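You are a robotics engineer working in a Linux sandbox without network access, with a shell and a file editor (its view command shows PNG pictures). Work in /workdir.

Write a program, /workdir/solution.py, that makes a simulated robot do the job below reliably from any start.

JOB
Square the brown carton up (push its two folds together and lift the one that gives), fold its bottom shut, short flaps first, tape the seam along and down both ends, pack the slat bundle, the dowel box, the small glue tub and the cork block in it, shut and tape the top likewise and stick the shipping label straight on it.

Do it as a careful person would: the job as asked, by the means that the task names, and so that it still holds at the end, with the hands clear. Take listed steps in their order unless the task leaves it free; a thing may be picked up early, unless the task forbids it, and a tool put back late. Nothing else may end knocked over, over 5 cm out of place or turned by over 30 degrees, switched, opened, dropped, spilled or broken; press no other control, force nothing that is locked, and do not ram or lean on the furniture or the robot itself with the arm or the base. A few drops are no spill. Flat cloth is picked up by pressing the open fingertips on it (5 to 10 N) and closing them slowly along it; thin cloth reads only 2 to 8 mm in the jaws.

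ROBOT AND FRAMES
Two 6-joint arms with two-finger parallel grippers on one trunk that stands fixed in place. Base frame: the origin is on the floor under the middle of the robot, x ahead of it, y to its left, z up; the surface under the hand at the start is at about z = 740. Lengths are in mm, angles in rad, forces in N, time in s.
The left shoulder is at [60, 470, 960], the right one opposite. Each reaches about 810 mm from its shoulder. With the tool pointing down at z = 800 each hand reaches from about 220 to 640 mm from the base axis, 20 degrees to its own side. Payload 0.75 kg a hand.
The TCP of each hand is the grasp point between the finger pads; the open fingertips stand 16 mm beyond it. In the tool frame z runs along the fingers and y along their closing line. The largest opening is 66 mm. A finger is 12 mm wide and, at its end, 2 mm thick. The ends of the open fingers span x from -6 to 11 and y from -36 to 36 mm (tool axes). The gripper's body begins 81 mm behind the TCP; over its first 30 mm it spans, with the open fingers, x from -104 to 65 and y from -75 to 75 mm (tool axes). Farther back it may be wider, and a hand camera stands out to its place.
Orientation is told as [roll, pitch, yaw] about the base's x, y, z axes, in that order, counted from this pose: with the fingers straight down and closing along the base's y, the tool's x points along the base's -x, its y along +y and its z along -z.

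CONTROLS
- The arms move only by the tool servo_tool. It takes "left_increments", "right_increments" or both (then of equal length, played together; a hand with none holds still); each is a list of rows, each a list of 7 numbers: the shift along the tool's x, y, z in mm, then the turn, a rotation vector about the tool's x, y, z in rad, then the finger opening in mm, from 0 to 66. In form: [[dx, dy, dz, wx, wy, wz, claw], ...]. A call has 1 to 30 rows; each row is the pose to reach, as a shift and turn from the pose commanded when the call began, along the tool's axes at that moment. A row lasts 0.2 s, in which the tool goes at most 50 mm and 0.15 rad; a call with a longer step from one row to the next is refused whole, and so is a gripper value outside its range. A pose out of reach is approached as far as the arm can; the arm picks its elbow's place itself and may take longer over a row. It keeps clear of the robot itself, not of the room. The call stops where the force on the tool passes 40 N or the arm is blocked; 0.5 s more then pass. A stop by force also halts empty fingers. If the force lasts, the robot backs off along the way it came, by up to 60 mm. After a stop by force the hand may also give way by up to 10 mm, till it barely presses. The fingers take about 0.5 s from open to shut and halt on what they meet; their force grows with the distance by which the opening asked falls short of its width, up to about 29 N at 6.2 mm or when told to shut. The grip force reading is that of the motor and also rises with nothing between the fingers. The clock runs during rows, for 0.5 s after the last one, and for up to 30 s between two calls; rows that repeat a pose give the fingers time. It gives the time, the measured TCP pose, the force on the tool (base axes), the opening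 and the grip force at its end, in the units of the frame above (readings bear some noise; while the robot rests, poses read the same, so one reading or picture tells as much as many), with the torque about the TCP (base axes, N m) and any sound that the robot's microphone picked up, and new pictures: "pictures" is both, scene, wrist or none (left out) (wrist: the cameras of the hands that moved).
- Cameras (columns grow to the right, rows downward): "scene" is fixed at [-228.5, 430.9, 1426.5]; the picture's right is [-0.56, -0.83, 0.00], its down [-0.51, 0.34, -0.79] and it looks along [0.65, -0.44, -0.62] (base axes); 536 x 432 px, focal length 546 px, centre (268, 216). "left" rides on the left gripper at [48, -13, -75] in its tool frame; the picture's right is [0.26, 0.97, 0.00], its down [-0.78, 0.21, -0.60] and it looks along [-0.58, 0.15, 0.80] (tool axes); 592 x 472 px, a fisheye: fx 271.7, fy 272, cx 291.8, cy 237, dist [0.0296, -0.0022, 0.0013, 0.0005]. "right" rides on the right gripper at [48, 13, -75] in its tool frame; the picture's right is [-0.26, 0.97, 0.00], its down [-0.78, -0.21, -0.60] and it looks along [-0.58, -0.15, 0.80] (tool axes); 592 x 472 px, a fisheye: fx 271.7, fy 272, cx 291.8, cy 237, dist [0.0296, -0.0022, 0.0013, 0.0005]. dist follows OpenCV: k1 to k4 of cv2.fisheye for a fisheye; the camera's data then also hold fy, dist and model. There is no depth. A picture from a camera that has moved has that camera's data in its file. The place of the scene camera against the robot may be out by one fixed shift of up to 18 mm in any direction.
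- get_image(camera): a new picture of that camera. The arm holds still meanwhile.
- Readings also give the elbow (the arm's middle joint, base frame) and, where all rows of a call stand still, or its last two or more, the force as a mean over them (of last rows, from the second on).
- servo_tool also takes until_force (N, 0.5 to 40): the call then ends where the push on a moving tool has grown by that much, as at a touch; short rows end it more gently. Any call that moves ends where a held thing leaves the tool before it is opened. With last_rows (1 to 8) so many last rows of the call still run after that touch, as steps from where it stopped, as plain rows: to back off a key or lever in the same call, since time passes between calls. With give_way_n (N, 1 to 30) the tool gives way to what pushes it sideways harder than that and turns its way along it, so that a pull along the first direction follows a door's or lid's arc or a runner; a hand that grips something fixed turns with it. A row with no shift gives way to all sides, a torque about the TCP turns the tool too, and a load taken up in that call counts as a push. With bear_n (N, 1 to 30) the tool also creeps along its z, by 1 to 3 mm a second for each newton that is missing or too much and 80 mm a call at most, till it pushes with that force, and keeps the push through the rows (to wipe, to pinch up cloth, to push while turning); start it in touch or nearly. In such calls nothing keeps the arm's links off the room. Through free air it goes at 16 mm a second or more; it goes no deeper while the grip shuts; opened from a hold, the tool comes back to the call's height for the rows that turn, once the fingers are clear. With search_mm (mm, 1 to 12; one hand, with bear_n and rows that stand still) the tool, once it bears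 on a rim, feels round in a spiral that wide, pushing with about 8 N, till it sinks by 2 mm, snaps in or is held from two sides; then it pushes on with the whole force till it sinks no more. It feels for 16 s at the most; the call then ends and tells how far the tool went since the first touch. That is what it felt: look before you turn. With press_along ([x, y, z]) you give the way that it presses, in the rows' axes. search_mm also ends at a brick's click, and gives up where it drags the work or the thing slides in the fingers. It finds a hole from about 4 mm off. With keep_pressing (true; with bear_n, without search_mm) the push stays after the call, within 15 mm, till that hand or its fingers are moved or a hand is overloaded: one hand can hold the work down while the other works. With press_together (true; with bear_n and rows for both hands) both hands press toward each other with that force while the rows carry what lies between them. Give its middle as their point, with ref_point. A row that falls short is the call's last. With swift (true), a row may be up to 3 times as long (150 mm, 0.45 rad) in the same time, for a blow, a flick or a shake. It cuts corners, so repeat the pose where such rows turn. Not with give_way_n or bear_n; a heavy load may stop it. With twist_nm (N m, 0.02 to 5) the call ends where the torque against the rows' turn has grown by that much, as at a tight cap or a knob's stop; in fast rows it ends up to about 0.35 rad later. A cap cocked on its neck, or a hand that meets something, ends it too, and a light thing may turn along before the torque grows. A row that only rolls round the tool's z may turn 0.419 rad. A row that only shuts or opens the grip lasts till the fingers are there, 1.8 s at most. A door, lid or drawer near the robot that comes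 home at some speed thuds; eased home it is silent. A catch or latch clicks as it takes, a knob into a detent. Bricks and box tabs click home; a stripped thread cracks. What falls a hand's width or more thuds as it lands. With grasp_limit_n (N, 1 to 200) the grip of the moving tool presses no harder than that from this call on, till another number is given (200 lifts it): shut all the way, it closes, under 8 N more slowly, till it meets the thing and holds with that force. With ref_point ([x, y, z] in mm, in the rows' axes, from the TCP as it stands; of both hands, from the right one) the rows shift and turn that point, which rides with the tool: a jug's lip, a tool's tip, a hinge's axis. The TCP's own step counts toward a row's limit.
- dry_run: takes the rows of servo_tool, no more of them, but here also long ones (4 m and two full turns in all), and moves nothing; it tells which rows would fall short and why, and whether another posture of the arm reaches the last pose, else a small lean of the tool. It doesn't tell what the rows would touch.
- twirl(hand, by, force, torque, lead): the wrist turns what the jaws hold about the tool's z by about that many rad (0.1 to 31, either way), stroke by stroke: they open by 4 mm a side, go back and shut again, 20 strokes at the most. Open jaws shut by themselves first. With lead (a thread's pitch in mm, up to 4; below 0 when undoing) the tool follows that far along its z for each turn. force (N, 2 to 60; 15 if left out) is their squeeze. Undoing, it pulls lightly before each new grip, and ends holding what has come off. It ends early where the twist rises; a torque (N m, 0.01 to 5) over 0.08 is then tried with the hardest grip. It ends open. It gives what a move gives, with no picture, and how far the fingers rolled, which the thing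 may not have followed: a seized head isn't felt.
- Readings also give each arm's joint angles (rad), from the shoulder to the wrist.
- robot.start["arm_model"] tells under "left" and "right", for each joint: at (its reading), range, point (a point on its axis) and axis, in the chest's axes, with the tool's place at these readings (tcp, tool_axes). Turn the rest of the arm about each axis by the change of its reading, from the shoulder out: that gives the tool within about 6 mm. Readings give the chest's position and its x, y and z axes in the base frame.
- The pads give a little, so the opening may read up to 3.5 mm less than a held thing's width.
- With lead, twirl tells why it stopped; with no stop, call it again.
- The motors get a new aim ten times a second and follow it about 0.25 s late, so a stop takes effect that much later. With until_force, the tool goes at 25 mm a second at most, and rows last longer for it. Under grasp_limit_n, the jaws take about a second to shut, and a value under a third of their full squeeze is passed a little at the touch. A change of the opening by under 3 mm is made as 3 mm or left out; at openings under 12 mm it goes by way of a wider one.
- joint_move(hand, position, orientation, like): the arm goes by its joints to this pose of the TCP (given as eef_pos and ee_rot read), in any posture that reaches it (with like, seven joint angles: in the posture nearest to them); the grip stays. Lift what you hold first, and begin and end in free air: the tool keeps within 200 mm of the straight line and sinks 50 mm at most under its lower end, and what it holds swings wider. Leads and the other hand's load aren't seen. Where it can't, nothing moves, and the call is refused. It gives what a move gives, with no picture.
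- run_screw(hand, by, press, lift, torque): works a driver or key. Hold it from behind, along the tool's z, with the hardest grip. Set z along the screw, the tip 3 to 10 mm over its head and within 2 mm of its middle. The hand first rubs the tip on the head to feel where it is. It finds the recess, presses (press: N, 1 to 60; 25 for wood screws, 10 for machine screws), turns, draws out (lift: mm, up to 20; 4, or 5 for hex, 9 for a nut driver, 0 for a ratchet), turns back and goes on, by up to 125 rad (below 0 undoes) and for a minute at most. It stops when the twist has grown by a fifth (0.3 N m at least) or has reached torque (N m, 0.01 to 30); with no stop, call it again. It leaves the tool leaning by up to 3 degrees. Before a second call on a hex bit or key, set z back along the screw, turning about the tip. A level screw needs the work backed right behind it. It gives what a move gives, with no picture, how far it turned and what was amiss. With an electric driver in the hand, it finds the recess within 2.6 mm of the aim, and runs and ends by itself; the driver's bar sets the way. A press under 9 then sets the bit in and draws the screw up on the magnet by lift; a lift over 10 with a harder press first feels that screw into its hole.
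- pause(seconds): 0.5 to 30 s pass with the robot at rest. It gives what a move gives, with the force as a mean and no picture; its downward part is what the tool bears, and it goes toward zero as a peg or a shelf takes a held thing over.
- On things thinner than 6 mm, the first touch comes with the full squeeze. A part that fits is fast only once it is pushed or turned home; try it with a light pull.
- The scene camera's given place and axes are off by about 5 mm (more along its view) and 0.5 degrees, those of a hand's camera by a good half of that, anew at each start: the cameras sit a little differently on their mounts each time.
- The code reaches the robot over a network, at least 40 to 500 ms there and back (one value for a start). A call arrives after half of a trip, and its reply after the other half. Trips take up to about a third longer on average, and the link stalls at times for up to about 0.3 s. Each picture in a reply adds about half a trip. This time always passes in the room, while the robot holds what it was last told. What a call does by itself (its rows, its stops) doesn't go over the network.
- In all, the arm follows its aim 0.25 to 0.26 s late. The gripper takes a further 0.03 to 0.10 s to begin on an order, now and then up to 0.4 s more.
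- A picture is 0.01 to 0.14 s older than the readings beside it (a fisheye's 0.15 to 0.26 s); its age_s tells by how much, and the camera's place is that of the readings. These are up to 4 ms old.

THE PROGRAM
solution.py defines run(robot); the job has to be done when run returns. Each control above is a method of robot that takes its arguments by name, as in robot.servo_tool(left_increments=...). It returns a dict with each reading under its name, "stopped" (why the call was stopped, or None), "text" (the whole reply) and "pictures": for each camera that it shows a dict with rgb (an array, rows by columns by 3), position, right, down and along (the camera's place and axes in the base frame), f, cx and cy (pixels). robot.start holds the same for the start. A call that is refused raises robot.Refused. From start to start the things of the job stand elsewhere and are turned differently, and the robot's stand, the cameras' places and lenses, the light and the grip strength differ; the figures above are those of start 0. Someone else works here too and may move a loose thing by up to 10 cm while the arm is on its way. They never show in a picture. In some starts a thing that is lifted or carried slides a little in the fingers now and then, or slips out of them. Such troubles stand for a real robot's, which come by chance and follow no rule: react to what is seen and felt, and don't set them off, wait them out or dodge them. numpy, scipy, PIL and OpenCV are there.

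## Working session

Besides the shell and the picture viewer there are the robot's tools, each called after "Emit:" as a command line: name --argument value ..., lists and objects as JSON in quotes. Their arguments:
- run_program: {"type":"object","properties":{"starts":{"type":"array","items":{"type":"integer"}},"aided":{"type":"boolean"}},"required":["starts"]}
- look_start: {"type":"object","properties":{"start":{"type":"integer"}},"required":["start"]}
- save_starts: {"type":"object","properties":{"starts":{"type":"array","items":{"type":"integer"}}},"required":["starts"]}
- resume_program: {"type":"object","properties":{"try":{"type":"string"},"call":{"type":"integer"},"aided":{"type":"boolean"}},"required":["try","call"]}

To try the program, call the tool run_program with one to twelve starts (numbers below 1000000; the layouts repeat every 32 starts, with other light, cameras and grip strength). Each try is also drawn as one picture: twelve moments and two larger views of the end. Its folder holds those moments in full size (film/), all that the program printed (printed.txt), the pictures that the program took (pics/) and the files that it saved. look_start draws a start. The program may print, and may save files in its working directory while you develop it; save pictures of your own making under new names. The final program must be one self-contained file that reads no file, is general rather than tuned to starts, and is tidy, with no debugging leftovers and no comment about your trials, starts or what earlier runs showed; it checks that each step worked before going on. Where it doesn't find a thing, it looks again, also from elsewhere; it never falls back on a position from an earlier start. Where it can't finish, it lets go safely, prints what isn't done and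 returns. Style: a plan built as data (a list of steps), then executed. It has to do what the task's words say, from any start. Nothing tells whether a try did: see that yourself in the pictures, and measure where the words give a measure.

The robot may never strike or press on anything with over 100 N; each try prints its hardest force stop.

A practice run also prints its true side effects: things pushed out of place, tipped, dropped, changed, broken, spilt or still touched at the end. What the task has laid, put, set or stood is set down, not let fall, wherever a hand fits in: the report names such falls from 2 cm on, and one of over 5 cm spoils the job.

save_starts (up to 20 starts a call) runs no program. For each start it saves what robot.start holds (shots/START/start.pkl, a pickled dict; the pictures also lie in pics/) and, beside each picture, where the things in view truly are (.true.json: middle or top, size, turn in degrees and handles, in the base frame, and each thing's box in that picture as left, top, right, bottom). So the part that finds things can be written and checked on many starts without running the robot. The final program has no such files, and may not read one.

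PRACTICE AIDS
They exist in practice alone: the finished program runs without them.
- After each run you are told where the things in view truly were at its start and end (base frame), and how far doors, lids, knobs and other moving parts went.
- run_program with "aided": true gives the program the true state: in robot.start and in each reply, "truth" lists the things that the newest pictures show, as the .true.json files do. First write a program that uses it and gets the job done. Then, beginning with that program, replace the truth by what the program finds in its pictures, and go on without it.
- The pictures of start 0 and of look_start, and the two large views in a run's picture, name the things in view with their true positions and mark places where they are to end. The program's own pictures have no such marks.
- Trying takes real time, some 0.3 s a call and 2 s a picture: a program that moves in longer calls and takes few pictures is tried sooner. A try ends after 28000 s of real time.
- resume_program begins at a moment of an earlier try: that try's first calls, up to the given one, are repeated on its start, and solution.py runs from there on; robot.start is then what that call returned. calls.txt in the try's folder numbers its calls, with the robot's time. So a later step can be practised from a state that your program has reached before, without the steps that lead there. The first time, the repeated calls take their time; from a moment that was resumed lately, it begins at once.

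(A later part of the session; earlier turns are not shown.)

```bash
cd /workdir && cat src/d_plan.py src/e_things.py src/f_moves.py
```

```text
# ---------------------------------------------------------------- planning

HOME = vec(0.15, -0.26, 2.0, 0, 1.2, 0.14)
TABLE = 740.0
PLATFORM = (shift(0, 0, 735), vec(370, 1400, 200))
TABLE_TOP = (shift(700, 0, TABLE - 50), vec(1050, 2400, 100))


class Solids:
    """A set of boxes, each given as the pose of its middle and its size."""

    def __init__(self, boxes):
        self.T = np.reshape([inv(T) for T, _ in boxes], (-1, 4, 4))
        self.half = np.reshape([size for _, size in boxes], (-1, 1, 3)) / 2

    def local(self, points):
        return points @ self.T[:, :3, :3].transpose(0, 2, 1) + self.T[:, None, :3, 3]

    def distance(self, balls):
        """The least distance from the balls to the boxes."""
        out = abs(self.local(balls[:, :3])) - self.half
        return (norm(np.maximum(out, 0)) + np.minimum(out.max(2), 0) - balls[:, 3]).min(initial=np.inf)

    def hide(self, points, eye):
        """Which points lie behind a box, as seen from the eye."""
        start = self.local(points)
        way = self.local(eye[None]) - start + 1e-9
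        enter, leave = ((side * np.sign(way) * (self.half - 0.1) - start) / way for side in (-1, 1))
        return (np.maximum(enter.max(2), 0) < np.minimum(leave.min(2), 1)).any(0)


class Scene(Solids):
    """All that an arm keeps clear of. At work its fingers may touch the table and the carton, but no other thing."""

    def __init__(self, work, others):
        super().__init__([PLATFORM, TABLE_TOP, *work, *others])
        self.others = Solids(others)

    def clearance(self, balls):
        return min(self.others.distance(balls[:len(FINGER_BALLS)]), self.distance(balls[len(FINGER_BALLS):]))


def placed(T, balls):
    return np.c_[apply(T, balls[:, :3]), balls[:, 3]]


def ball_distance(a, b):
    return (norm(a[:, None, :3] - b[:, :3]) - a[:, None, 3] - b[:, 3]).min()


HAND_BALLS = np.array([(x, y, z, 12) for x, z in ((-15, -93), (15, -93), (-20, -112), (20, -112))
                       for y in (-64, -42, -20, 0, 20, 42, 64)]
                      + [(x, y, z, 21) for x, z in ((-77, -112), (-92, -117)) for y in (-7, 7)]
                      + [(-48, 0, -126, 20), (52, 9, -78, 15), (52, -9, -78, 15), (40, 0, -96, 18)]
                      + [(0, 0, z, 34) for z in (-125, -160, -200)], float)
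FINGER_BALLS = np.array([(x * (5 + 0.13 * d), y * (1 + 0.185 * d), TIP - d, 1 + 0.185 * min(d, 70))
                         for d in (3, 9, 17, 27, 40, 56, 78) for x in (-1, 1) for y in (-1, 1)])


def hand_balls(T, opening):
    """Balls that fill the hand, those of the fingers first."""
    return placed(T, np.r_[FINGER_BALLS + np.outer(np.sign(FINGER_BALLS[:, 1]), (0, opening / 2, 0, 0)), HAND_BALLS])


def arm_balls(arm, q, opening):
    T, points, _ = arm.chain(q)
    links = np.r_[np.linspace(points[4], points[2], 8)[1:], np.linspace(points[2], points[1], 6)[1:4]]
    return np.r_[hand_balls(T, opening), np.c_[links, [34] * 5 + [42] * 5]]


def loaded_balls(arm, q, opening):
    return np.r_[arm_balls(arm, q, opening), placed(arm.fk(q), arm.cargo)]


def ease(arm, q):
    """How far a posture is from joint limits and singularities, on the scale of a clearance in mm."""
    return min(120 * arm.slack(q) - 4, 60 * abs(q[4]) - 8, 50 * q[2] - 8)


def continued(arm, q, T, depth=3):
    """The posture that a straight move from q to the pose ends in, if there is one."""
    ends = [end for end in arm.postures(T) if end[4] * q[4] > 0 and ease(arm, end) > 0]
    if not ends or abs(ends[0] - q).max() < 0.7:
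        return ends[0] if ends else None
    halfway = continued(arm, q, blend(arm.fk(q), T, 0.5), depth - 1) if depth else None
    return None if halfway is None else continued(arm, halfway, T, depth - 1)


def rate(arm, path, scenes):
    """The best margin with which the arm can follow these waypoints, and its postures on the way."""
    best = (-np.inf, None)
    for q in arm.postures(path[0][0]):
        qs = [q]
        while len(qs) < len(path) and qs[-1] is not None:
            qs.append(continued(arm, qs[-1], path[len(qs)][0]))
        if qs[-1] is not None:
            margins = [(ease(arm, q), scene.clearance(arm_balls(arm, q, waypoint[1])))
                       for q, waypoint, scene in zip(qs, path, itertools.cycle(scenes))]
            best = max(best, (np.min(margins) + 0.02 * np.min(margins, 0).sum(), qs), key=lambda b: b[0])
    return best


def choose(options, scenes, beside=None, enough=20.0):
    """Picks one of its paths for each arm; earlier paths win if their margin is enough.

    Gives the margin and {arm: (number of the path, postures)}. An arm that stays where it is may be named as beside.
    """
    ranked = []
    for arm, paths in options.items():
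        rated = [rate(arm, path, scenes) for path in paths]
        rated = [(min(m, enough) - 2 * i / len(paths), i, qs) for i, (m, qs) in enumerate(rated) if qs]
        ranked.append([(m, i, qs, [loaded_balls(arm, q, w[1]) for q, w in zip(qs, paths[i])])
                       for m, i, qs in sorted(rated, key=lambda r: -r[0])[:12]])
    best = (-np.inf, None)
    for combination in sorted(itertools.product(*ranked), key=lambda c: sorted(-r[0] for r in c)[::-1]):
        margin, tracks = min(r[0] for r in combination), [r[3] for r in combination]
        if margin <= best[0]:
            break
        if beside:
            tracks.append([loaded_balls(beside, beside.q, beside.width)])
        if len(tracks) > 1:
            margin = min(margin, min(map(ball_distance, *padded(tracks))) - 8)
        if margin > best[0]:
            best = (margin, {arm: r[1:3] for arm, r in zip(options, combination)})
    return best


def route(robot, arm, goal, scene, attempt):
    """Postures by way of which the arm and its cargo get to the goal without touching anything."""
    other = robot.other(arm)
    others = loaded_balls(other, other.q, other.width)

    def clearance(q):
        balls = loaded_balls(arm, q, arm.width)
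        return min(scene.distance(balls), ball_distance(balls, others) - 8)

    ends = [(q, clearance(q) - 1) for q in (arm.q, goal)]

    def free(a, b):
        steps = np.linspace(a, b, int(abs(b - a).max() / 0.04) + 2)
        return all(clearance(q) > min(20, *(c + 15 * abs(q - end).max() for end, c in ends))
                   for q in (*steps[3::6], *steps))

    def length(via):
        return abs(np.diff([arm.q, *via, goal], axis=0) * (2, 2, 2, 1, 1, 0.5)).max(1).sum()

    def stopover(t, size):
        q = arm.q + (goal - arm.q) * t + size * dice.normal((0, -0.3, -0.1, 0, 0, 0), 0.3)
        q[4] = np.copysign(max(abs(q[4]), 0.35), goal[4] if goal[4] * arm.q[4] > 0 else q[4])
        return np.clip(q, arm.limits[:, 0] + 0.2, arm.limits[:, 1] - 0.2)

    if attempt == 0 and free(arm.q, goal):
        return [goal]
    dice = np.random.default_rng(attempt)
    detours = [[stopover(t, size) for t in ts]
               for size in dice.uniform(0.2, 1.8, 250) + 0.2 * attempt for ts in ([dice.uniform(size=6)], [0, 1])]
    for via in sorted(detours, key=length):
        if all(map(free, [arm.q, *via], [*via, goal])):
            return [*via, goal]
    raise Refusal("no free way")


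def travel(robot, arm, goal, scene):
    """Takes the arm through free air to a posture; wrist flips are left to the joint control."""
    for attempt in range(4):
        try:
            for q in route(robot, arm, goal, scene, attempt):
                if q[4] * arm.q[4] < 0:
                    steps = np.linspace(arm.q, q, 40)
                    straight = steps[abs(steps[:, 4]) < 0.35]
                    robot.swing({arm: straight[:1]})
                    robot.jump(arm, straight[-1])
                robot.swing({arm: [q]})
            return
        except Refusal:
            continue
    raise Failure(f"the {arm.name} arm finds no free way")


# ---------------------------------------------------------------- things

LENGTH, WIDTH, HEIGHT, FLAP, BOARD = 220.0, 150.0, 91.0, 75.0, 3.5
CORNERS = np.array(list(itertools.product((-0.5, 0.5), repeat=3)))
ROLLER = vec(141.5, -51, 0)
GUN_HOLD = pose((-44, -17, 3), axes(vec(1, 0, -1), y=-Y))
GUN_BALLS = np.array([(35 + 32 * cosd(a), 8 + 32 * sind(a), 0, 32) for a in range(0, 360, 60)]
                     + [(138, -48, 0, 26), (120, -25, 0, 28), (85, -25, 0, 36)])
LABEL_BALLS = np.array([(0, 20, -20, 50.0)])
SIZES = dict(slat=vec(140, 46, 30), dowel=vec(85, 52, 34), tub=vec(55, 55, 34), cork=vec(90, 50, 28))
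SHAPES = dict(gun=[((35, 8, 0), (112, 76, 58)), ((35, 8, 0), (76, 112, 58)), ((112, -34, 0), (88, 62, 58)),
                   ((-86, -17, -7), (135, 22, 42)), ((-20, -9, -25), (36, 62, 8))],
              feeder=[((0, 14, -37), (120, 146, 76))],
              leaflet=[((97 + 19 * i, 0, 29 + 67 * i), (194 - 38 * i, 420, 67)) for i in range(4)])
WEIGHTS = dict(slat=0.1, dowel=0.08, tub=0.08, cork=0.04, gun=0.42, label=0.002)
GRIP_WIDTHS = dict(slat=45, dowel=51, tub=54, cork=49, gun=21)
SQUEEZES = dict(slat=25, dowel=10, tub=10, cork=10, gun=200)


def boxes_of(name, T):
    """The boxes that a thing at this pose fills."""
    return [(T @ shift(*middle), vec(*size)) for middle, size in SHAPES.get(name) or [((0, 0, 0), SIZES[name])]]


def box_balls(size):
    """Balls that roughly fill a box."""
    radius = size.min() / 2
    rows = [np.linspace(radius - side / 2, side / 2 - radius, int(side / radius)) for side in size]
    return np.array([(*p, radius + 2) for p in itertools.product(*rows)])


class Carton:
    """The carton's middle (x along its length, z toward the end being worked on) and the angles of its creases."""

    def __init__(self, T, corner=2.0, flaps=np.zeros(8)):
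        self.T, self.corner, self.flaps = T, corner, np.array(flaps, float)

    def changed(self, **state):
        return Carton(**{**vars(self), **state})

    def folded(self, far, back=0, front=0, near=None):
        return self.changed(flaps=np.r_[back, far, front, near or far, self.flaps[4:]])

    @property
    def trapped(self):
        """Whether a long flap leans over the short ones far enough to keep them down."""
        return self.flaps[[0, 2]].max() > 26

    def turned_over(self):
        """The same carton, told from its other end."""
        return Carton(self.T @ turn(X, 180), 180 - self.corner, self.flaps[[6, 5, 4, 7, 2, 1, 0, 3]])

    def turned_round(self):
        """The same carton, told with its x axis the other way."""
        return Carton(self.T @ turn(Z, 180), self.corner, self.flaps[[2, 3, 0, 1, 6, 7, 4, 5]])

    def walls(self):
        """For each wall the middle of its inner face, with y pointing outward, and its length."""
        along, across = LENGTH / 2 * X, WIDTH / 2 * vec(cosd(self.corner), sind(self.corner), 0)
        corners = [along + across, along - across, -along - across, -along + across]
        return [(self.T @ pose((a + b) / 2, axes(Z, x=b - a)), norm(b - a))
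                for a, b in zip(np.roll(corners, 1, 0), corners)]

    def hinge(self, i):
        """The middle of an upper flap's crease, with the axes of its wall."""
        return self.walls()[i][0] @ shift(0, BOARD / 2, HEIGHT / 2 - BOARD * (i % 2))

    def hull(self):
        """The upright box around the carton."""
        frame = planar(0, 0, heading(self.T[:3, 0]))
        corners = np.concatenate([apply(inv(frame) @ T, CORNERS * size) for T, size in self.boxes()])
        return frame @ shift((corners.min(0) + corners.max(0)) / 2), np.ptp(corners, axis=0)

    def boxes(self):
        """The four walls, the four upper flaps and the four lower flaps."""
        walls, flaps = [], ([], [])
        for i, (T, length) in enumerate(self.walls()):
            middle, height = T @ shift(0, BOARD / 2, 0), HEIGHT - 2 * BOARD * (i % 2)
            walls.append((middle, vec(length, BOARD, height)))
            for end, up in enumerate((1, -1)):
                hinge = middle @ pose(Z * up * height / 2, rot(X, up * self.flaps[4 * end + i]))
                flaps[end].append((hinge @ shift(0, 0, up * FLAP / 2), vec(length - 6, BOARD, FLAP)))
        return walls + flaps[0] + flaps[1]


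# ---------------------------------------------------------------- hand poses

PACK_LEAN = 25


def attitude(tilt=0.0, lean=0.0, roll=0.0):
    """A hand from above, tilted toward +y, and leaning toward its camera so that the pads' edges lead."""
    return rot(X, -tilt) @ rot(Z, roll) @ DOWN @ rot(Y, -lean)


def finger_at(p, R, side, opening, edge=0.0):
    """The tool pose that puts the tip of the finger on that side at p."""
    return pose(p, R) @ shift(-edge, -np.sign(R[:, 1] @ side) * opening / 2, -TIP)


def on_flap(carton, i, angle, radius, along, R, opening, off=0.0):
    """The waypoint at which the outer fingertip holds a flap at this angle against its crease."""
    hinge, face = carton.hinge(i), rot(X, angle)
    edge = np.interp(face[:, 1] @ R[:, 0], (-0.1, 0.1), (9, -6))
    T = hinge @ finger_at(face @ (along, BOARD / 2 + off, radius), R, Y, opening, edge)
    force = 0.0 if off else (450, 300)[i % 2] / radius * np.clip((angle - carton.flaps[i]) / 25, 0, 1)
    return T, opening, -force * hinge[:3, :3] @ face[:, 1]


def raised(waypoint, height):
    return (shift(0, 0, height) @ waypoint[0], *waypoint[1:])


def backed(waypoint, distance):
    return waypoint[0] @ shift(0, 0, -distance), waypoint[1], 0 * Z


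def watch_paths(arm, target, distance):
    """Tool poses from which the hand's camera sees the target clear of the fingers."""
    paths = []
    for aside, slope, roll in itertools.product((0, 30, -30, 60, -60), (55, 42, 70), (0, 180)):
        side = rot(Z, heading(arm.shoulder - target) + aside) @ rot(Y, -slope) @ X
        R = axes(-side, x=-Z) @ rot(Z, roll) @ rot(Y, 12)
        paths.append([(pose(target + distance * side, R) @ shift(-arm.mount[:3, 3]), 66.0)])
    return paths


def lying(ground, corner):
    """The carton on its front wall, whose middle is at the ground pose, with its bottom toward the robot."""
    middle = (0, -WIDTH / 2 * cosd(corner), BOARD + WIDTH / 2 * sind(corner))
    return Carton(ground @ pose(middle, axes(-X, y=Z)), corner)


def ground_of(carton):
    return planar(*carton.walls()[2][0][:2, 3], heading(carton.T[:3, 0]) + 90, TABLE)


def arc_force(angle):
    """The forces inward and downward that raise the right fold and keep the fingertip in its groove."""
    down, moment = np.interp(angle, (12, 32, 58, 95), (2, 6, 9, 10)), np.interp(angle, (12, 32, 95), (200, 400, 550))
    return ((down * cosd(angle) + moment / WIDTH) / sind(angle), down) if angle < 100 else (0, 5)


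def on_low_fold(ground, angle, style, off=0.0, up=0.0):
    """The waypoint at which closed fingers on the table bar the way of the lying carton's left fold."""
    inward, down = arc_force(angle)
    T = ground @ tip_at((0, LENGTH / 2 + 2 + off, 1 + up), attitude(np.interp(angle, (45, 85), (32, 45)), *style))
    return T, 0.0, (off == 0) * (-(inward + 0.3 * down) * ground[:3, 1] - 1.5 * Z)


def on_high_fold(ground, angle, style, off=0.0, up=0.0):
    """The waypoint at which the pad of the outer finger bears on the lying carton's right fold."""
    inward, down = arc_force(angle)
    fold = (0, -LENGTH / 2 - 2 - WIDTH * cosd(angle) - off, 4 + WIDTH * sind(angle) + up)
    T = ground @ finger_at(fold, attitude(-np.interp(angle, (0, 100), (15, 40)), *style), -Y, 66)
    return T, 66.0, (off == 0) * (inward * ground[:3, 1] - down * Z)


def squaring_paths(stages):
    """For the left and the right hand, ways to take the lying carton through these ground poses and corner angles."""
    lows, highs = [], []
    barred, end = [stage for stage in stages[1:] if stage[1] < 100], stages[-1][0]
    for style in itertools.product((0, 12, -12, 24, -24), (0, 180)):
        lows.append([on_low_fold(*stages[0], style, 8, up) for up in (45, 0)]
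                    + [on_low_fold(*stage, style) for stage in barred]
                    + [on_low_fold(*barred[-1], style, *away) for away in ((45, 18), (100, 55), (170, 90))])
        highs.append([on_high_fold(*stages[0], style, 8, up) for up in (45, 0)]
                     + [on_high_fold(*stage, style) for stage in (*stages[1:], (end, 120), (end, 104))]
                     + [on_high_fold(end, angle, style, 0.1, up) for angle, up in ((104, 0), (95, 2), (88, 20), (84, 70))])
    return lows, highs


def short_flap_paths(carton, i, angles):
    paths = []
    for spin, roll in itertools.product((0, 20, -20), (0, 180)):
        def at(angle, off=0.0):
            tilt, normal = np.interp(angle, (0, 45), (22, 28)), rot(X, angle)[:, 1]
            R = rot(normal, np.interp(angle, (0, 60), (spin, 0))) @ attitude(tilt, 7, roll)
            return on_flap(carton, i, angle, 58, 0, R, 28.0, off)

        paths.append([raised(at(angles[0], 9), 25), at(angles[0], 8), *map(at, angles)])
    return paths


def lever_paths(carton, i):
    """Astride a long flap, one fingertip folds the near short flap down; then the hand tips the long flap over it."""
    paths, side, rest = [], 1 - i, carton.flaps[3]
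    for leans in ((30, 44), (38, 44)) if i == 0 else ((30, 30), (22, 22), (36, 38)):
        def at(angle, inward, tilt, opening, off=0.0):
            radial, normal = vec(sind(angle), 0, cosd(angle)), vec(-cosd(angle), 0, sind(angle))
            tip = vec(-LENGTH / 2 - 2, -inward, -BOARD) + 36 * radial + (2 + off) * normal
            force = 0.0 if off else 8 * np.clip((angle - rest) / 25, 0, 1)
            R = attitude(-tilt, np.interp(tilt, (0, 44), leans), 90 * i)
            return carton.hinge(i) @ finger_at(tip * (side, 1, 1), R, -Y, opening, 9), opening, -force * Z

        paths.append([raised(at(rest, 22, 0, 44.0, 6), height) for height in (80, 40)]
                     + [at(rest, 12, 0, 26.0, 8), *(at(angle, 12, 0, 26.0) for angle in np.linspace(rest, 94, 4)),
                        at(94, 11, 10, 16.0), at(94, 9, 25, 12.0), at(94, 8, 44 + i, 12.0)])
    return paths


def front_flap_paths(carton, angles):
    """Ways to fold the front flap right opposite the other hand, so that the carton does not turn."""
    return [[raised(on_flap(carton, 2, angles[0], 54, 66, R, 0.0, 14), height) for height in (20, 0)]
            + [on_flap(carton, 2, angle, 54 - aside, 66 - aside, R, 0.0)
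               for angle, aside in zip(angles, np.interp(angles, (50, 90), (0, 18)))]
            for R in (attitude(10, 48, -60), attitude(25, 45, -60), attitude(10, 55, -80), attitude(10, 42, -45))]


def back_flap_paths(carton, angles):
    """Ways to fold the back flap that end with a fingertip on either side of the seam."""
    paths = []
    for first, last in itertools.product((0, 20, -20, 35, -35), (0, -20)):
        def at(angle, off=0.0):
            spin, tilt = np.interp(angle, (20, 80), (first, last)), np.interp(angle, (0, 45, 90), (22, 30, 22))
            return on_flap(carton, 0, angle, 60, -70, rot(rot(X, angle)[:, 1], spin) @ attitude(tilt), 30.0, off=off)

        hold = carton.T @ tip_at((-74, 0, HEIGHT / 2 + 5), attitude(0, 30))
        paths.append([raised(at(angles[0], 12), 30), at(angles[0], 10), *map(at, angles),
                      (hold, 32.0, -9 * Z), (hold, 32.0, -18 * Z)])
    return paths


def pin_paths(carton):
    """Ways for closed fingers to pin the shut carton to the table, beside the tape's track."""
    return [[(carton.T @ finger_at((-15, 60, HEIGHT / 2 + height), rot(Z, side) @ attitude(0, 44), Y, 0, 9),
              0.0, -force * Z) for height, force in ((30, 0), (2, 0), (2, 16))] for side in (-90, -70, -110, -50)]


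def gun_paths(T):
    holds = [T @ turn(Z, yaw, GUN_HOLD[:3, 3]) @ GUN_HOLD for yaw in (0, 4, -4, 8, -8, 12, -12)]
    return [[(shift(0, 0, height) @ hold, 44.0) for height in (110, 30, 0)] for hold in holds]


def roller_at(carton, x, z, tilt, push_x=0.0, push_z=0.0):
    """The waypoint that puts the gun's roller at this place in the plane of the seam."""
    gun = pose((x, 0, z), axes(-Y, x=vec(sind(tilt), 0, -cosd(tilt)))) @ shift(-ROLLER)
    return carton.T @ gun @ turn(Y, -1.8, GUN_HOLD[:3, 3]) @ GUN_HOLD, 0.0, carton.T[:3, :3] @ (push_x, 0, push_z)


def pinch_paths(cartons, bend):
    """Ways to carry the carton through these poses by one of its long flaps, which at first is bent outward."""
    paths = []
    for spin, i, side in itertools.product((0, 20, -20, 35, -35, 45, -45), (0, 2), (1, -1)):
        hold = pose((0.6 * spin, 0, FLAP - 20), rot(Y, spin) @ axes(-Z, y=side * Y))
        flaps = [carton.hinge(i) @ turn(X, carton.flaps[i]) for carton in cartons]
        poses = [T @ hold for T in (flaps[0] @ turn(X, -bend, hold[:3, 3]), *flaps[1:])]
        paths.append([(poses[0] @ shift(0, 0, -58), 32.0), *((T, 0.0) for T in poses),
                      (poses[-1] @ shift(0, 0, -70), 32.0)])
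    return paths


def squeeze_path(cartons, side, opening, slant, roll=None):
    """Fingertips on a long wall while the carton turns over. They grip only when square to it: then they roll along."""
    path = []
    for n, carton in enumerate(cartons):
        stage, out = min(n, len(cartons) - 1 - n), side * carton.T[:3, 1]
        way = slant[0] * Z + slant[1] * np.cross(out, Z)
        if roll is None:
            R = axes(-out - way, x=Z)
        else:
            R = axes(-out - way * (stage < 2), x=carton.T[:3, 2]) @ rot(Z, roll)
        tip = apply(carton.T, -30 * Z) + out * (WIDTH / 2 + BOARD + 1) + (16 * out + 25 * Z) * (stage == 0)
        path.append((tip_at(tip - R[:, 0] * 9 * (roll is None), R), opening, -13.0 * (stage > 0) * out))
    return path


def shove_paths(cartons):
    """Ways for both fingertips to push the shut carton through these poses by its front wall."""
    return [[(carton.T @ tip_at((0, -WIDTH / 2 - off, up), rot(Y, spin) @ attitude(-tilt, 0, roll)), 66.0)
             for carton, off, up in zip(cartons, (30, 30, 11, 11), (80, 0, 0, 0))]
            for spin, tilt, roll in itertools.product((0, 25, -25), (20, 32), (90, -90))]


def top_hold(name, lean, offset=0.0):
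    """The tool pose, in an item's axes, that holds it by its sides."""
    return tip_at((offset, 0, SIZES[name][2] / 2 - 15), attitude(0, lean))


def grasp_paths(name, T, lean, askew, offset=0.0):
    """Ways down to an item; the hand may come so many degrees askew, since the item then turns into the grip."""
    paths = []
    skews = itertools.product((0, 8, -8, 16, -16, 23, -23), (0, 10, -10))
    skews = sorted((skew for skew in skews if norm(skew) <= askew), key=norm)
    for (tilt, yaw), side in itertools.product(skews, range(0, 360, 30 if name == "tub" else 180)):
        hold = T @ turn(Z, side) @ pose((offset, 0, 0), rot(Z, yaw) @ rot(X, tilt)) @ top_hold(name, lean)
        paths.append([(shift(0, 0, height) @ hold, 66.0) for height in (75, 28, 0)])
    return paths


def stow_path(carton, name, column, row, below, offset):
    """The way into the carton: a long item enters end first, and the hand's rail tilts clear of the short flap."""
    path = []
    for height in (175 - below, 130, 100, 80, 55, 25, 0):
        pitch = np.interp(height, (50, 100), (0, 30)) * (name == "slat")
        inward = 0.25 * pitch or np.interp(height + below, (70, 150), (0, row))
        rest = BOARD * 1.5 - HEIGHT / 2 + below + SIZES[name][2] / 2
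        spot = carton.T @ shift(column, inward - row, rest + 5 + height) @ turn(Y, -column / 5.5) @ turn(Z, -90)
        path.append((spot @ top_hold(name, PACK_LEAN - pitch, offset), 0.0))
    return path


def label_holds():
    """Tool poses, in the label's axes, that pinch the end that overhangs the feeder's bar."""
    return [tip_at((-26 * sind(side), -42 - 11.5 * sind(side) ** 2, 0), rot(Z, -side) @ rot(X, -slope) @ axes(Y, y=up * Z))
            @ shift(-2.5, 0, 0)
            for slope in (15, 25, 33) for side in (0, 30, -30, 55, -55, 80, -80, -95) for up in (1, -1)]


def label_paths(T, holds):
    """Ways in to the label's end from the side and then straight up with it."""
    return [[(shift(-40 * unit((T @ hold)[:3, 2] * (1, 1, 0))) @ T @ hold, 26.0), (T @ hold, 26.0),
             (shift(0, 0, 90) @ T @ hold, 0.0)] for hold in holds]


def press_paths(T, spots):
    """Ways to press both fingertips on each of these spots of the label."""
    return [[(T @ tip_at((x, y, height), R) @ shift(-6, 0, 0), 22.0, -force * Z)
             for x, y in spots for height, force in ((14, 0), (1, 0), (1, 14), (1, 14), (1, 0), (14, 0))]
            for R in (attitude(0, lean, roll) for lean in (8, 30, 45) for roll in (0, 180, -45, 135, -90, 90, 45, -135))]
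```

```bash
cd /workdir && cat src/g_sight.py src/h_state.py src/j_main.py
```

```text
# ---------------------------------------------------------------- seeing

# Log ratios of red to green and of green to blue in per cent, counted from those of the table. The robot is grey.
TINTS = dict(grey=(-8, -11), slate=(-20, -23), blue=(-36, -40), green=(-50, 14), mint=(-29, -3), table=(0, 0),
             tan=(5, 16), orange=(20, 48), red=(58, 0))
COLOURS = [*TINTS, "white"]
CARD = "tan orange"
TABLE_AREA = (490, 0), (340, 720)

# The height of each thing's middle over the table, and the boxes that it shows. A flat square stands for a disc.
LOOKS = dict(
    leaflet=(4, [("white", (15, 0, 0), (30, 420, 0))]),
    carton=(0, [(CARD, (0, -75, 5), (241, 370, 10))]),
    gun=(29, [("red", (-88, -17, 0), (129, 20, 26)), ("red", (35, 8, 27), (74, 74, 0)),
              ("orange red", (35, 8, 24), (110, 110, 0))]),
    feeder=(75, [("white", (0, 0, 0), (76, 114, 0)), ("slate blue white", (0, 26, -38), (120, 118, 74))]),
    slat=(15, [("blue slate", (0, 0, 0), (42, 46, 30)), ("tan orange white blue slate", (0, 0, 0), (140, 46, 30))]),
    dowel=(17, [("green mint", (0, 0, 0), (85, 52, 34))]),
    tub=(17, [("red", (0, 0, 17), (55, 55, 0))]),
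    cork=(14, [(CARD, (0, 0, 0), (90, 50, 28))]))


def shades_of(view):
    """For each pixel its two tints and its log brightness, in per cent."""
    red, green, blue = cv2.split(100 * np.log(cv2.GaussianBlur(view.rgb.astype(np.float32), (0, 0), 0.6) + 6))
    return cv2.merge([red - green, green - blue, green])


def sample(image, uv, how=cv2.INTER_LINEAR):
    values = cv2.remap(image, uv.reshape(len(uv), -1, 2).astype(np.float32), None, how)
    return values.reshape(uv.shape[:-1] + image.shape[2:])


def ground_grid(middle, half, pitch):
    xs, ys = (np.arange(m - h, m + h, pitch) for m, h in zip(middle, half))
    return np.stack(np.meshgrid(xs, ys, TABLE, indexing="ij"), -1)[:, :, 0]


def table_tint(views, points):
    shades = np.array([sample(shades_of(view), view.project(points)) for view in views])
    return np.median(shades[shades[..., 2] > np.percentile(shades[..., 2], 95) - 45], 0)[:2]


def classify(view, tint):
    """Gives each pixel of the view the number of its colour."""
    view.shades = shades_of(view)
    tints = cv2.GaussianBlur(view.shades[..., :2], (0, 0), 0.8) - tint
    view.colours = np.argmin([((tints - t) ** 2).sum(2) for t in np.float32([*TINTS.values()])], 0).astype(np.uint8)
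    view.colours[(view.colours < 2) & (view.shades[..., 2] > 505)] = COLOURS.index("white")
    view.colours[view.shades[..., 2] + view.shades[..., 0] < 350] = COLOURS.index("grey")
    return view


def among(colours, names):
    return np.array([colour in names.split() for colour in COLOURS])[colours]


def colour_map(views, grid, names, screens=()):
    """For each point the share of the views that show one of these colours; near and steep views count most."""
    votes, total, screens = 0, 0, Solids(screens)
    for view in views:
        colours, sight = sample(view.colours, view.project(grid), cv2.INTER_NEAREST), view.eye - grid
        shown = (colours > 0) & ~screens.hide(grid.reshape(-1, 3), view.eye).reshape(colours.shape)
        weight = shown * (300 * sight[..., 2] / norm(sight) ** 2) ** 4
        votes, total = votes + weight * among(colours, names), total + weight
    return np.float32(votes / (total + 1e-4))


def search(views, looks, near=None, turns=(), screens=(), pitch=4.0):
    """The likeliest poses of a thing: anywhere on the table, or near a pose and turned from it by one of these."""
    height, parts = looks
    if near is None:
        grid, yaws = ground_grid(*TABLE_AREA, pitch), np.arange(-180, 180, 7.5)
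    else:
        grid, yaws = ground_grid(near[:2, 3], (130 + parts[0][2][0],) * 2, pitch), heading(near[:, 0]) + turns
    scores = np.zeros((len(yaws), *grid.shape[:2]))
    for names, centre, size in parts:
        seen = colour_map(views, grid + (height + centre[2] + size[2] / 2) * Z, names, screens)
        span = pitch * ((norm(vec(*centre[:2])) + norm(vec(*size[:2])) / 2 + 24) // pitch)
        around = ground_grid((pitch / 2, pitch / 2), (span + pitch / 2,) * 2, pitch)
        for score, yaw in zip(scores, yaws):
            local = (around @ rot(Z, yaw) - centre)[..., :2]
            out = norm(local) - size[0] / 2 if size[0] == size[1] else (abs(local) - vec(*size[:2]) / 2).max(2)
            inside, rim = out < 0, (out >= 0) & (out < 16)
            score += cv2.filter2D(seen, -1, inside / inside.sum() - rim / rim.sum(), borderType=cv2.BORDER_REPLICATE)
    for _ in range(3):
        k, i, j = np.unravel_index(scores.argmax(), scores.shape)
        if scores[k, i, j] > 0.12 * len(parts):
            yield planar(*grid[i, j, :2], yaws[k], TABLE + height)
        scores[:, norm(grid - grid[i, j]) < 40] = -1


def edge_pieces(size):
    """Pairs of points that cut the edges of a box, or the rim of a disc, into short pieces."""
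    if size[0] == size[1]:
        lines = [np.array([size[0] / 2 * vec(cosd(a), sind(a), 0) for a in range(0, 361, 15)])]
    else:
        corners = np.unique(CORNERS * size, axis=0)
        lines = [np.linspace(a, b, int(np.sqrt(norm(a - b))))
                 for a, b in itertools.combinations(corners, 2) if (a != b).sum() == 1 and norm(a - b) > 12]
    return np.concatenate([np.stack([line[:-1], line[1:]], 1) for line in lines])


def find_edges(view, pieces, inner, names, blur):
    """Looks across the pieces for edges that have one of these colours on their inner side.

    Gives for each piece the direction across it, how far off its edge is, how sure that is and whether it is in view.
    """
    middles, ends = pieces.mean(1), view.project(pieces)
    across = unit(np.cross(pieces[:, 1] - pieces[:, 0], middles - view.eye))
    across *= np.where(((middles - inner) * across).sum(1) < 0, -1, 1)[:, None]
    stride = view.project(middles + across) - view.project(middles)
    step = np.maximum(0.9 / np.maximum(norm(stride), 0.01), blur / 4)[:, None]
    offsets = np.arange(-13, 14) * step
    uv = np.linspace(ends[:, 0], ends[:, 1], 5, axis=1)[:, None] + (offsets[..., None] * stride[:, None])[:, :, None]
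    shades, colours = sample(view.shades, uv), sample(view.colours, uv, cv2.INTER_NEAREST)
    contrast = norm(np.median(shades[:, 2:] - shades[:, :-2], 2) * (1.5, 2, 1))
    before, peak, after = contrast[:, 1:-3], contrast[:, 2:-2], contrast[:, 3:-1]
    offsets = offsets[:, 3:-3] + step * (after - before) / np.maximum(4 * peak - 2 * before - 2 * after, 1e-3)
    weights = (peak >= np.maximum(before, after)) * peak ** 4 / (peak ** 4 + 10.0 ** 4)
    weights *= among(colours[:, :-6], names).mean(2) * (0.15 + 0.85 * (colours[:, 6:] > 0).mean(2))
    weights *= np.exp(-0.5 * offsets ** 2 / (blur ** 2 + step ** 2))
    sure = weights.sum(1)
    shown = (colours[:, 9:18] > 0).mean((1, 2)) > 0.7
    return across / np.hypot(blur, step), (weights * offsets).sum(1) / (sure + 1e-6) / np.hypot(blur, step[:, 0]), sure, shown


def fit(views, model, spread, names, screens, blurs, start=0.0):
    """Moves the boxes that model(x) gives onto the edges in the views; x is expected within spread of zero.

    Gives a score, the share of the edges that were found, and x.
    """
    x, boxes = spread * 0 + start, model(spread * 0)
    local = [edge_pieces(size) for _, size in boxes]
    owner, local = np.repeat(range(len(boxes)), list(map(len, local))), np.concatenate(local)

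    def place(x):
        boxes = model(x)
        T = np.array([T for T, _ in boxes])[owner]
        return local @ T[:, :3, :3].transpose(0, 2, 1) + T[:, None, :3, 3], T[:, :3, 3], boxes

    for n, blur in enumerate(blurs):
        pieces, inner, boxes = place(x)
        middles, solids = pieces.mean(1), Solids([*boxes, *screens])
        if n % 4 == 0:
            motion = np.stack([place(x + e)[0].mean(1) - middles for e in np.eye(len(x))], -1)
        A, b, found, missed = np.diag(spread ** -2.0), -x / spread ** 2, 0, 0
        for view in views:
            k = view.frames(middles) & ~solids.hide(middles, view.eye)
            if k.any():
                across, off, sure, shown = find_edges(view, pieces[k], inner[k], names, blur)
                J = np.einsum("ni,nij->nj", across, motion[k])
                JW = J.T * sure / (sure + 0.3)
                A, b = A + JW @ J, b + JW @ off
                found, missed = found + np.minimum(sure, 1)[shown].sum(), missed + np.maximum(1 - sure, 0)[shown].sum()
        x = x + 1.2 * np.linalg.solve(A, b)
    return found - missed / 2 - 2 * np.log1p((x / spread) ** 2).sum(), found / (found + missed + 8), x


def best(fits):
    return max(fits, key=lambda result: result[0], default=(0, 0, None))


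def fit_thing(views, name, T, spread, screens=()):
    """The score, the share of edges found and the pose of the thing's best match near T."""
    parts = LOOKS[name][1]
    *marks, x = fit(views, lambda x: [(T @ nudge(x) @ shift(*middle), vec(*size)) for _, middle, size in parts],
                    spread, " ".join(names for names, _, _ in parts), screens, (6, 4, 3, 2, 1.5, 1.2, 1.2))
    return *marks, T @ nudge(x)


def fit_carton(views, carton, spread, screens=()):
    """Likewise for the carton; the spread is that of its place (3), attitude (3), corner and upper flaps (4)."""
    def varied(x):
        T = shift(carton.T[:3, 3]) @ nudge(x) @ pose(R=carton.T[:3, :3])
        return Carton(T, carton.corner + x[6], carton.flaps + np.r_[x[7:], np.zeros(4)])

    def fits(starts, blurs):
        return [fit(views, lambda x: varied(x).boxes(), spread, CARD, screens, blurs, start) for start in starts]

    coarse, fine, each = (9, 7, 5, 4, 3, 2, 1.5, 1.5), (5, 3, 2, 1.5), np.eye(len(spread))
    match = best(fits([0], coarse))
    for i in np.flatnonzero(spread[:7] > 5):
        if match[1] < 0.55:
            match = best([match, *fits([match[2] + k * spread * each[i] for k in (-1.2, 1.2)], coarse)])
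    for i in 7 + np.flatnonzero(spread[7:] > 5):
        changes = np.linspace(0, 90, 6) - carton.flaps[i - 7]
        starts = [match[2] + (change - match[2][i]) * each[i] for change in changes if abs(change) < 2.5 * spread[i]]
        match = best([match, *fits(starts, fine)])
    return *match[:2], varied(match[2])


# ---------------------------------------------------------------- what is known

RESTING = vec(12, 12, 2, 0.2, 0.2, 7)
ALOFT = vec(10, 10, 10, 4, 4, 6)
IN_HAND = vec(6, 1.5, 6, 2, 6, 2)
SEEN = 0.28


def upright(T, height):
    return planar(*T[:2, 3], heading(T[:, 0]), height)


class Job:
    """The robot, and where the carton and the other things were last seen."""

    def __init__(self, link):
        self.robot = Robot(link)
        self.carton, self.mishaps = None, []
        self.things, self.held, self.ways_back = {}, {}, {}
        self.tints, self.ground, self.gun_home = {}, None, None

    def find_all(self, views):
        """Finds the table's colour, height and extent, and the things on it; tells whether all were seen."""
        grid = ground_grid(*TABLE_AREA, 10).reshape(-1, 3)
        bare = (abs(grid - (480, 0, TABLE)) < (170, 600, 1)).all(1)
        for arm in (*self.robot.arms, None):
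            own = [view for view in views if view.arm is arm]
            if arm is None:
                bare &= colour_map([view for view in views if view.arm], grid, "table") > 0.8
            self.tints[arm] = table_tint(own, grid[bare])
            for view in own:
                classify(view, self.tints[view.arm])
        found = {}
        for name in LOOKS:
            _, share, found[name] = best(fit_thing(views, name, T, RESTING + 6 * np.eye(6)[2])
                                         for T in search(views, LOOKS[name]))
            print('  F', name, round(share, 2), end='')  #dev
            if share < SEEN:
                return False
        self.robot.level(np.median([TABLE + LOOKS[name][0] - T[2, 3] for name, T in found.items()]) * Z)
        found = {name: upright(T, TABLE + LOOKS[name][0]) for name, T in found.items()}
        for name in ("carton", "leaflet"):
            found[name] = found[name] @ turn(Z, 180 * (found[name][0, 0] < 0), LOOKS[name][1][0][1])
        self.carton, self.things, self.gun_home = lying(found.pop("carton"), 2), found, found["gun"]
        corners = np.concatenate([apply(T, CORNERS * size) for T, size in self.boxes()])
        self.ground = cv2.convexHull(np.float32(corners[:, :2]))
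        report_all(self, views)  #dev
        return True

    def boxes(self, without=None):
        return [box for name, T in self.things.items() if name != without for box in boxes_of(name, T)]

    def scene(self, carton=None, without=None):
        work = boxes_of(without, self.things[without]) if without in self.things else []
        return Scene((carton or self.carton).boxes() + work, self.boxes(without))

    def glance(self, *arms):
        """Pictures from these hands and from the scene camera."""
        return [classify(self.robot.look(arm), self.tints[arm]) for arm in (None, *arms)]

    def observe(self, *expected, spread=RESTING, corner=4, flaps=0):
        """Finds the carton near one of these states; corner and flaps tell by how many degrees they are in doubt."""
        views, screens = self.glance(*self.robot.arms), self.boxes()
        spread, expected = np.r_[spread, corner, np.ones(4) + flaps], expected or [self.carton]
        fits = [fit_carton(views, carton, spread, screens) for carton in expected]
        for carton in expected if best(fits)[1] < 0.5 else ():
            T, size = carton.hull()
            looks = T[2, 3] - TABLE, [(CARD, (0, 0, level * size[2]), size * (1, 1, 0)) for level in (-0.4, 0, 0.4)]
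            fits += [fit_carton(views, carton.changed(T=moved @ inv(T) @ carton.T), spread, screens)
                     for moved in search(views, looks, T, np.arange(-35, 36, 7), screens)]
        _, share, carton = best(fits)
        report_carton(self, views, expected, best(fits))  #dev
        if share < SEEN:
            raise Failure("the carton is not where it should be")
        self.carton = carton
        return carton

    def spot(self, name, views, anywhere=False):
        """Looks for a thing near its last place; tells whether the views show it."""
        near, screens = self.things[name], [self.carton.hull(), *self.boxes(name)]
        turns = np.zeros(1) if name == "tub" else np.arange(-82.5, 91, 7.5)
        guesses = search(views, LOOKS[name], None if anywhere else near, turns, screens)
        guesses = [upright(near, TABLE + LOOKS[name][0]), *guesses]
        score, share, T = best(fit_thing(views, name, T, RESTING, screens) for T in guesses)
        report_thing(self, name, score, share, T)  #dev
        if share > SEEN:
            self.things[name] = T
        return share > SEEN

    def hold(self, arm, name, grip):
        """Notes that the hand holds a thing at this pose in the tool's axes."""
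        balls = box_balls(SIZES[name]) if name in SIZES else dict(gun=GUN_BALLS, label=LABEL_BALLS)[name]
        self.things.pop(name, None)
        self.held[arm], arm.load, arm.cargo = (name, grip), (WEIGHTS[name], grip[:3, 3]), placed(grip, balls)

    def see_grip(self, arm):
        """The pose in the tool's axes at which the hand's camera shows the held thing."""
        name, grip = self.held[arm]
        score, share, T = fit_thing(self.glance(arm), name, arm.now @ grip, IN_HAND, self.carton.boxes())
        report_grip(self, arm, score, share, T)  #dev
        return inv(arm.now) @ T if share > SEEN else grip

    def let_go(self, arm, waypoint):
        name, grip = self.held.pop(arm)
        self.things[name], arm.load, arm.cargo = arm.aim @ grip, (0.0, 0 * Z), arm.cargo[:0]
        self.robot.go(arm, waypoint, hold=3)


# ---------------------------------------------------------------- plan

SHUTTING = [put_back, slide_to_work, fold_short_flaps, tuck_front_flap, fold_front_flap, fold_back_flap, take_gun,
            tape_seam]
PLAN = [
    ("find the things", [survey]),
    ("make room for the carton", [put_back, make_room]),
    ("square the carton up", [square_up, stand_up]),
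    ("shut and tape the bottom", SHUTTING),
    ("turn the carton over", [put_back, park, turn_over, park]),
    ("pack the slat bundle", [partial(pack, name="slat")]),
    ("pack the dowel box", [partial(pack, name="dowel")]),
    ("pack the glue tub", [partial(pack, name="tub")]),
    ("pack the cork block", [partial(pack, name="cork")]),
    ("shut and tape the top", SHUTTING),
    ("lay the tape gun down", [put_back, park]),
    ("stick the label on", [take_label, stick_label]),
    ("tidy up", [park, return_gun, park]),
]
TRIES = 4


def let_go_of_all(job):
    """Takes the hands off the work; what they still hold stays in them."""
    robot = job.robot
    for arm in robot.arms:
        if arm in job.held and arm.width < GRIP_WIDTHS.get(job.held[arm][0], 0) - 10:
            job.let_go(arm, 66.0)
    robot.move({arm: [0 * Z] for arm in robot.arms})
    for arm in robot.arms:
        if arm not in job.held:
            arm.load = (0.0, 0 * Z)
            robot.go(arm, max(arm.opening, 32.0), hold=2)
            withdraw(robot, arm, 50)
        withdraw(robot, arm, 80, Z)


def start_afresh(job):
    """After a mishap, takes the hands away and finds out how the carton and the other things are now."""
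    let_go_of_all(job)
    if job.carton:
        park(job)
        for arm in job.robot.arms:
            watch(job, arm, job.carton.T[:3, 3], 380)
        job.observe(*job.mishaps, corner=8, flaps=40 * (job.carton.T[2, 2] > 0.9 and not job.mishaps))
        views = job.glance(*job.robot.arms)
        for name in set(job.things) - {"leaflet"}:
            job.spot(name, views)


def succeeds(job, title, steps):
    try:
        for step in steps:
            step(job)
    except Failure as failure:
        print(f"Trying to {title}: {failure}.")
        return False
    return True


def run(robot):
    job = Job(robot)
    for n, (title, steps) in enumerate(PLAN):
        if not any(succeeds(job, title, [start_afresh] * (attempt > 0) + steps) for attempt in range(TRIES)):
            succeeds(job, "let go", [let_go_of_all, put_back])
            print("Not done:", "; ".join(title for title, _ in PLAN[n:]))
            return
```

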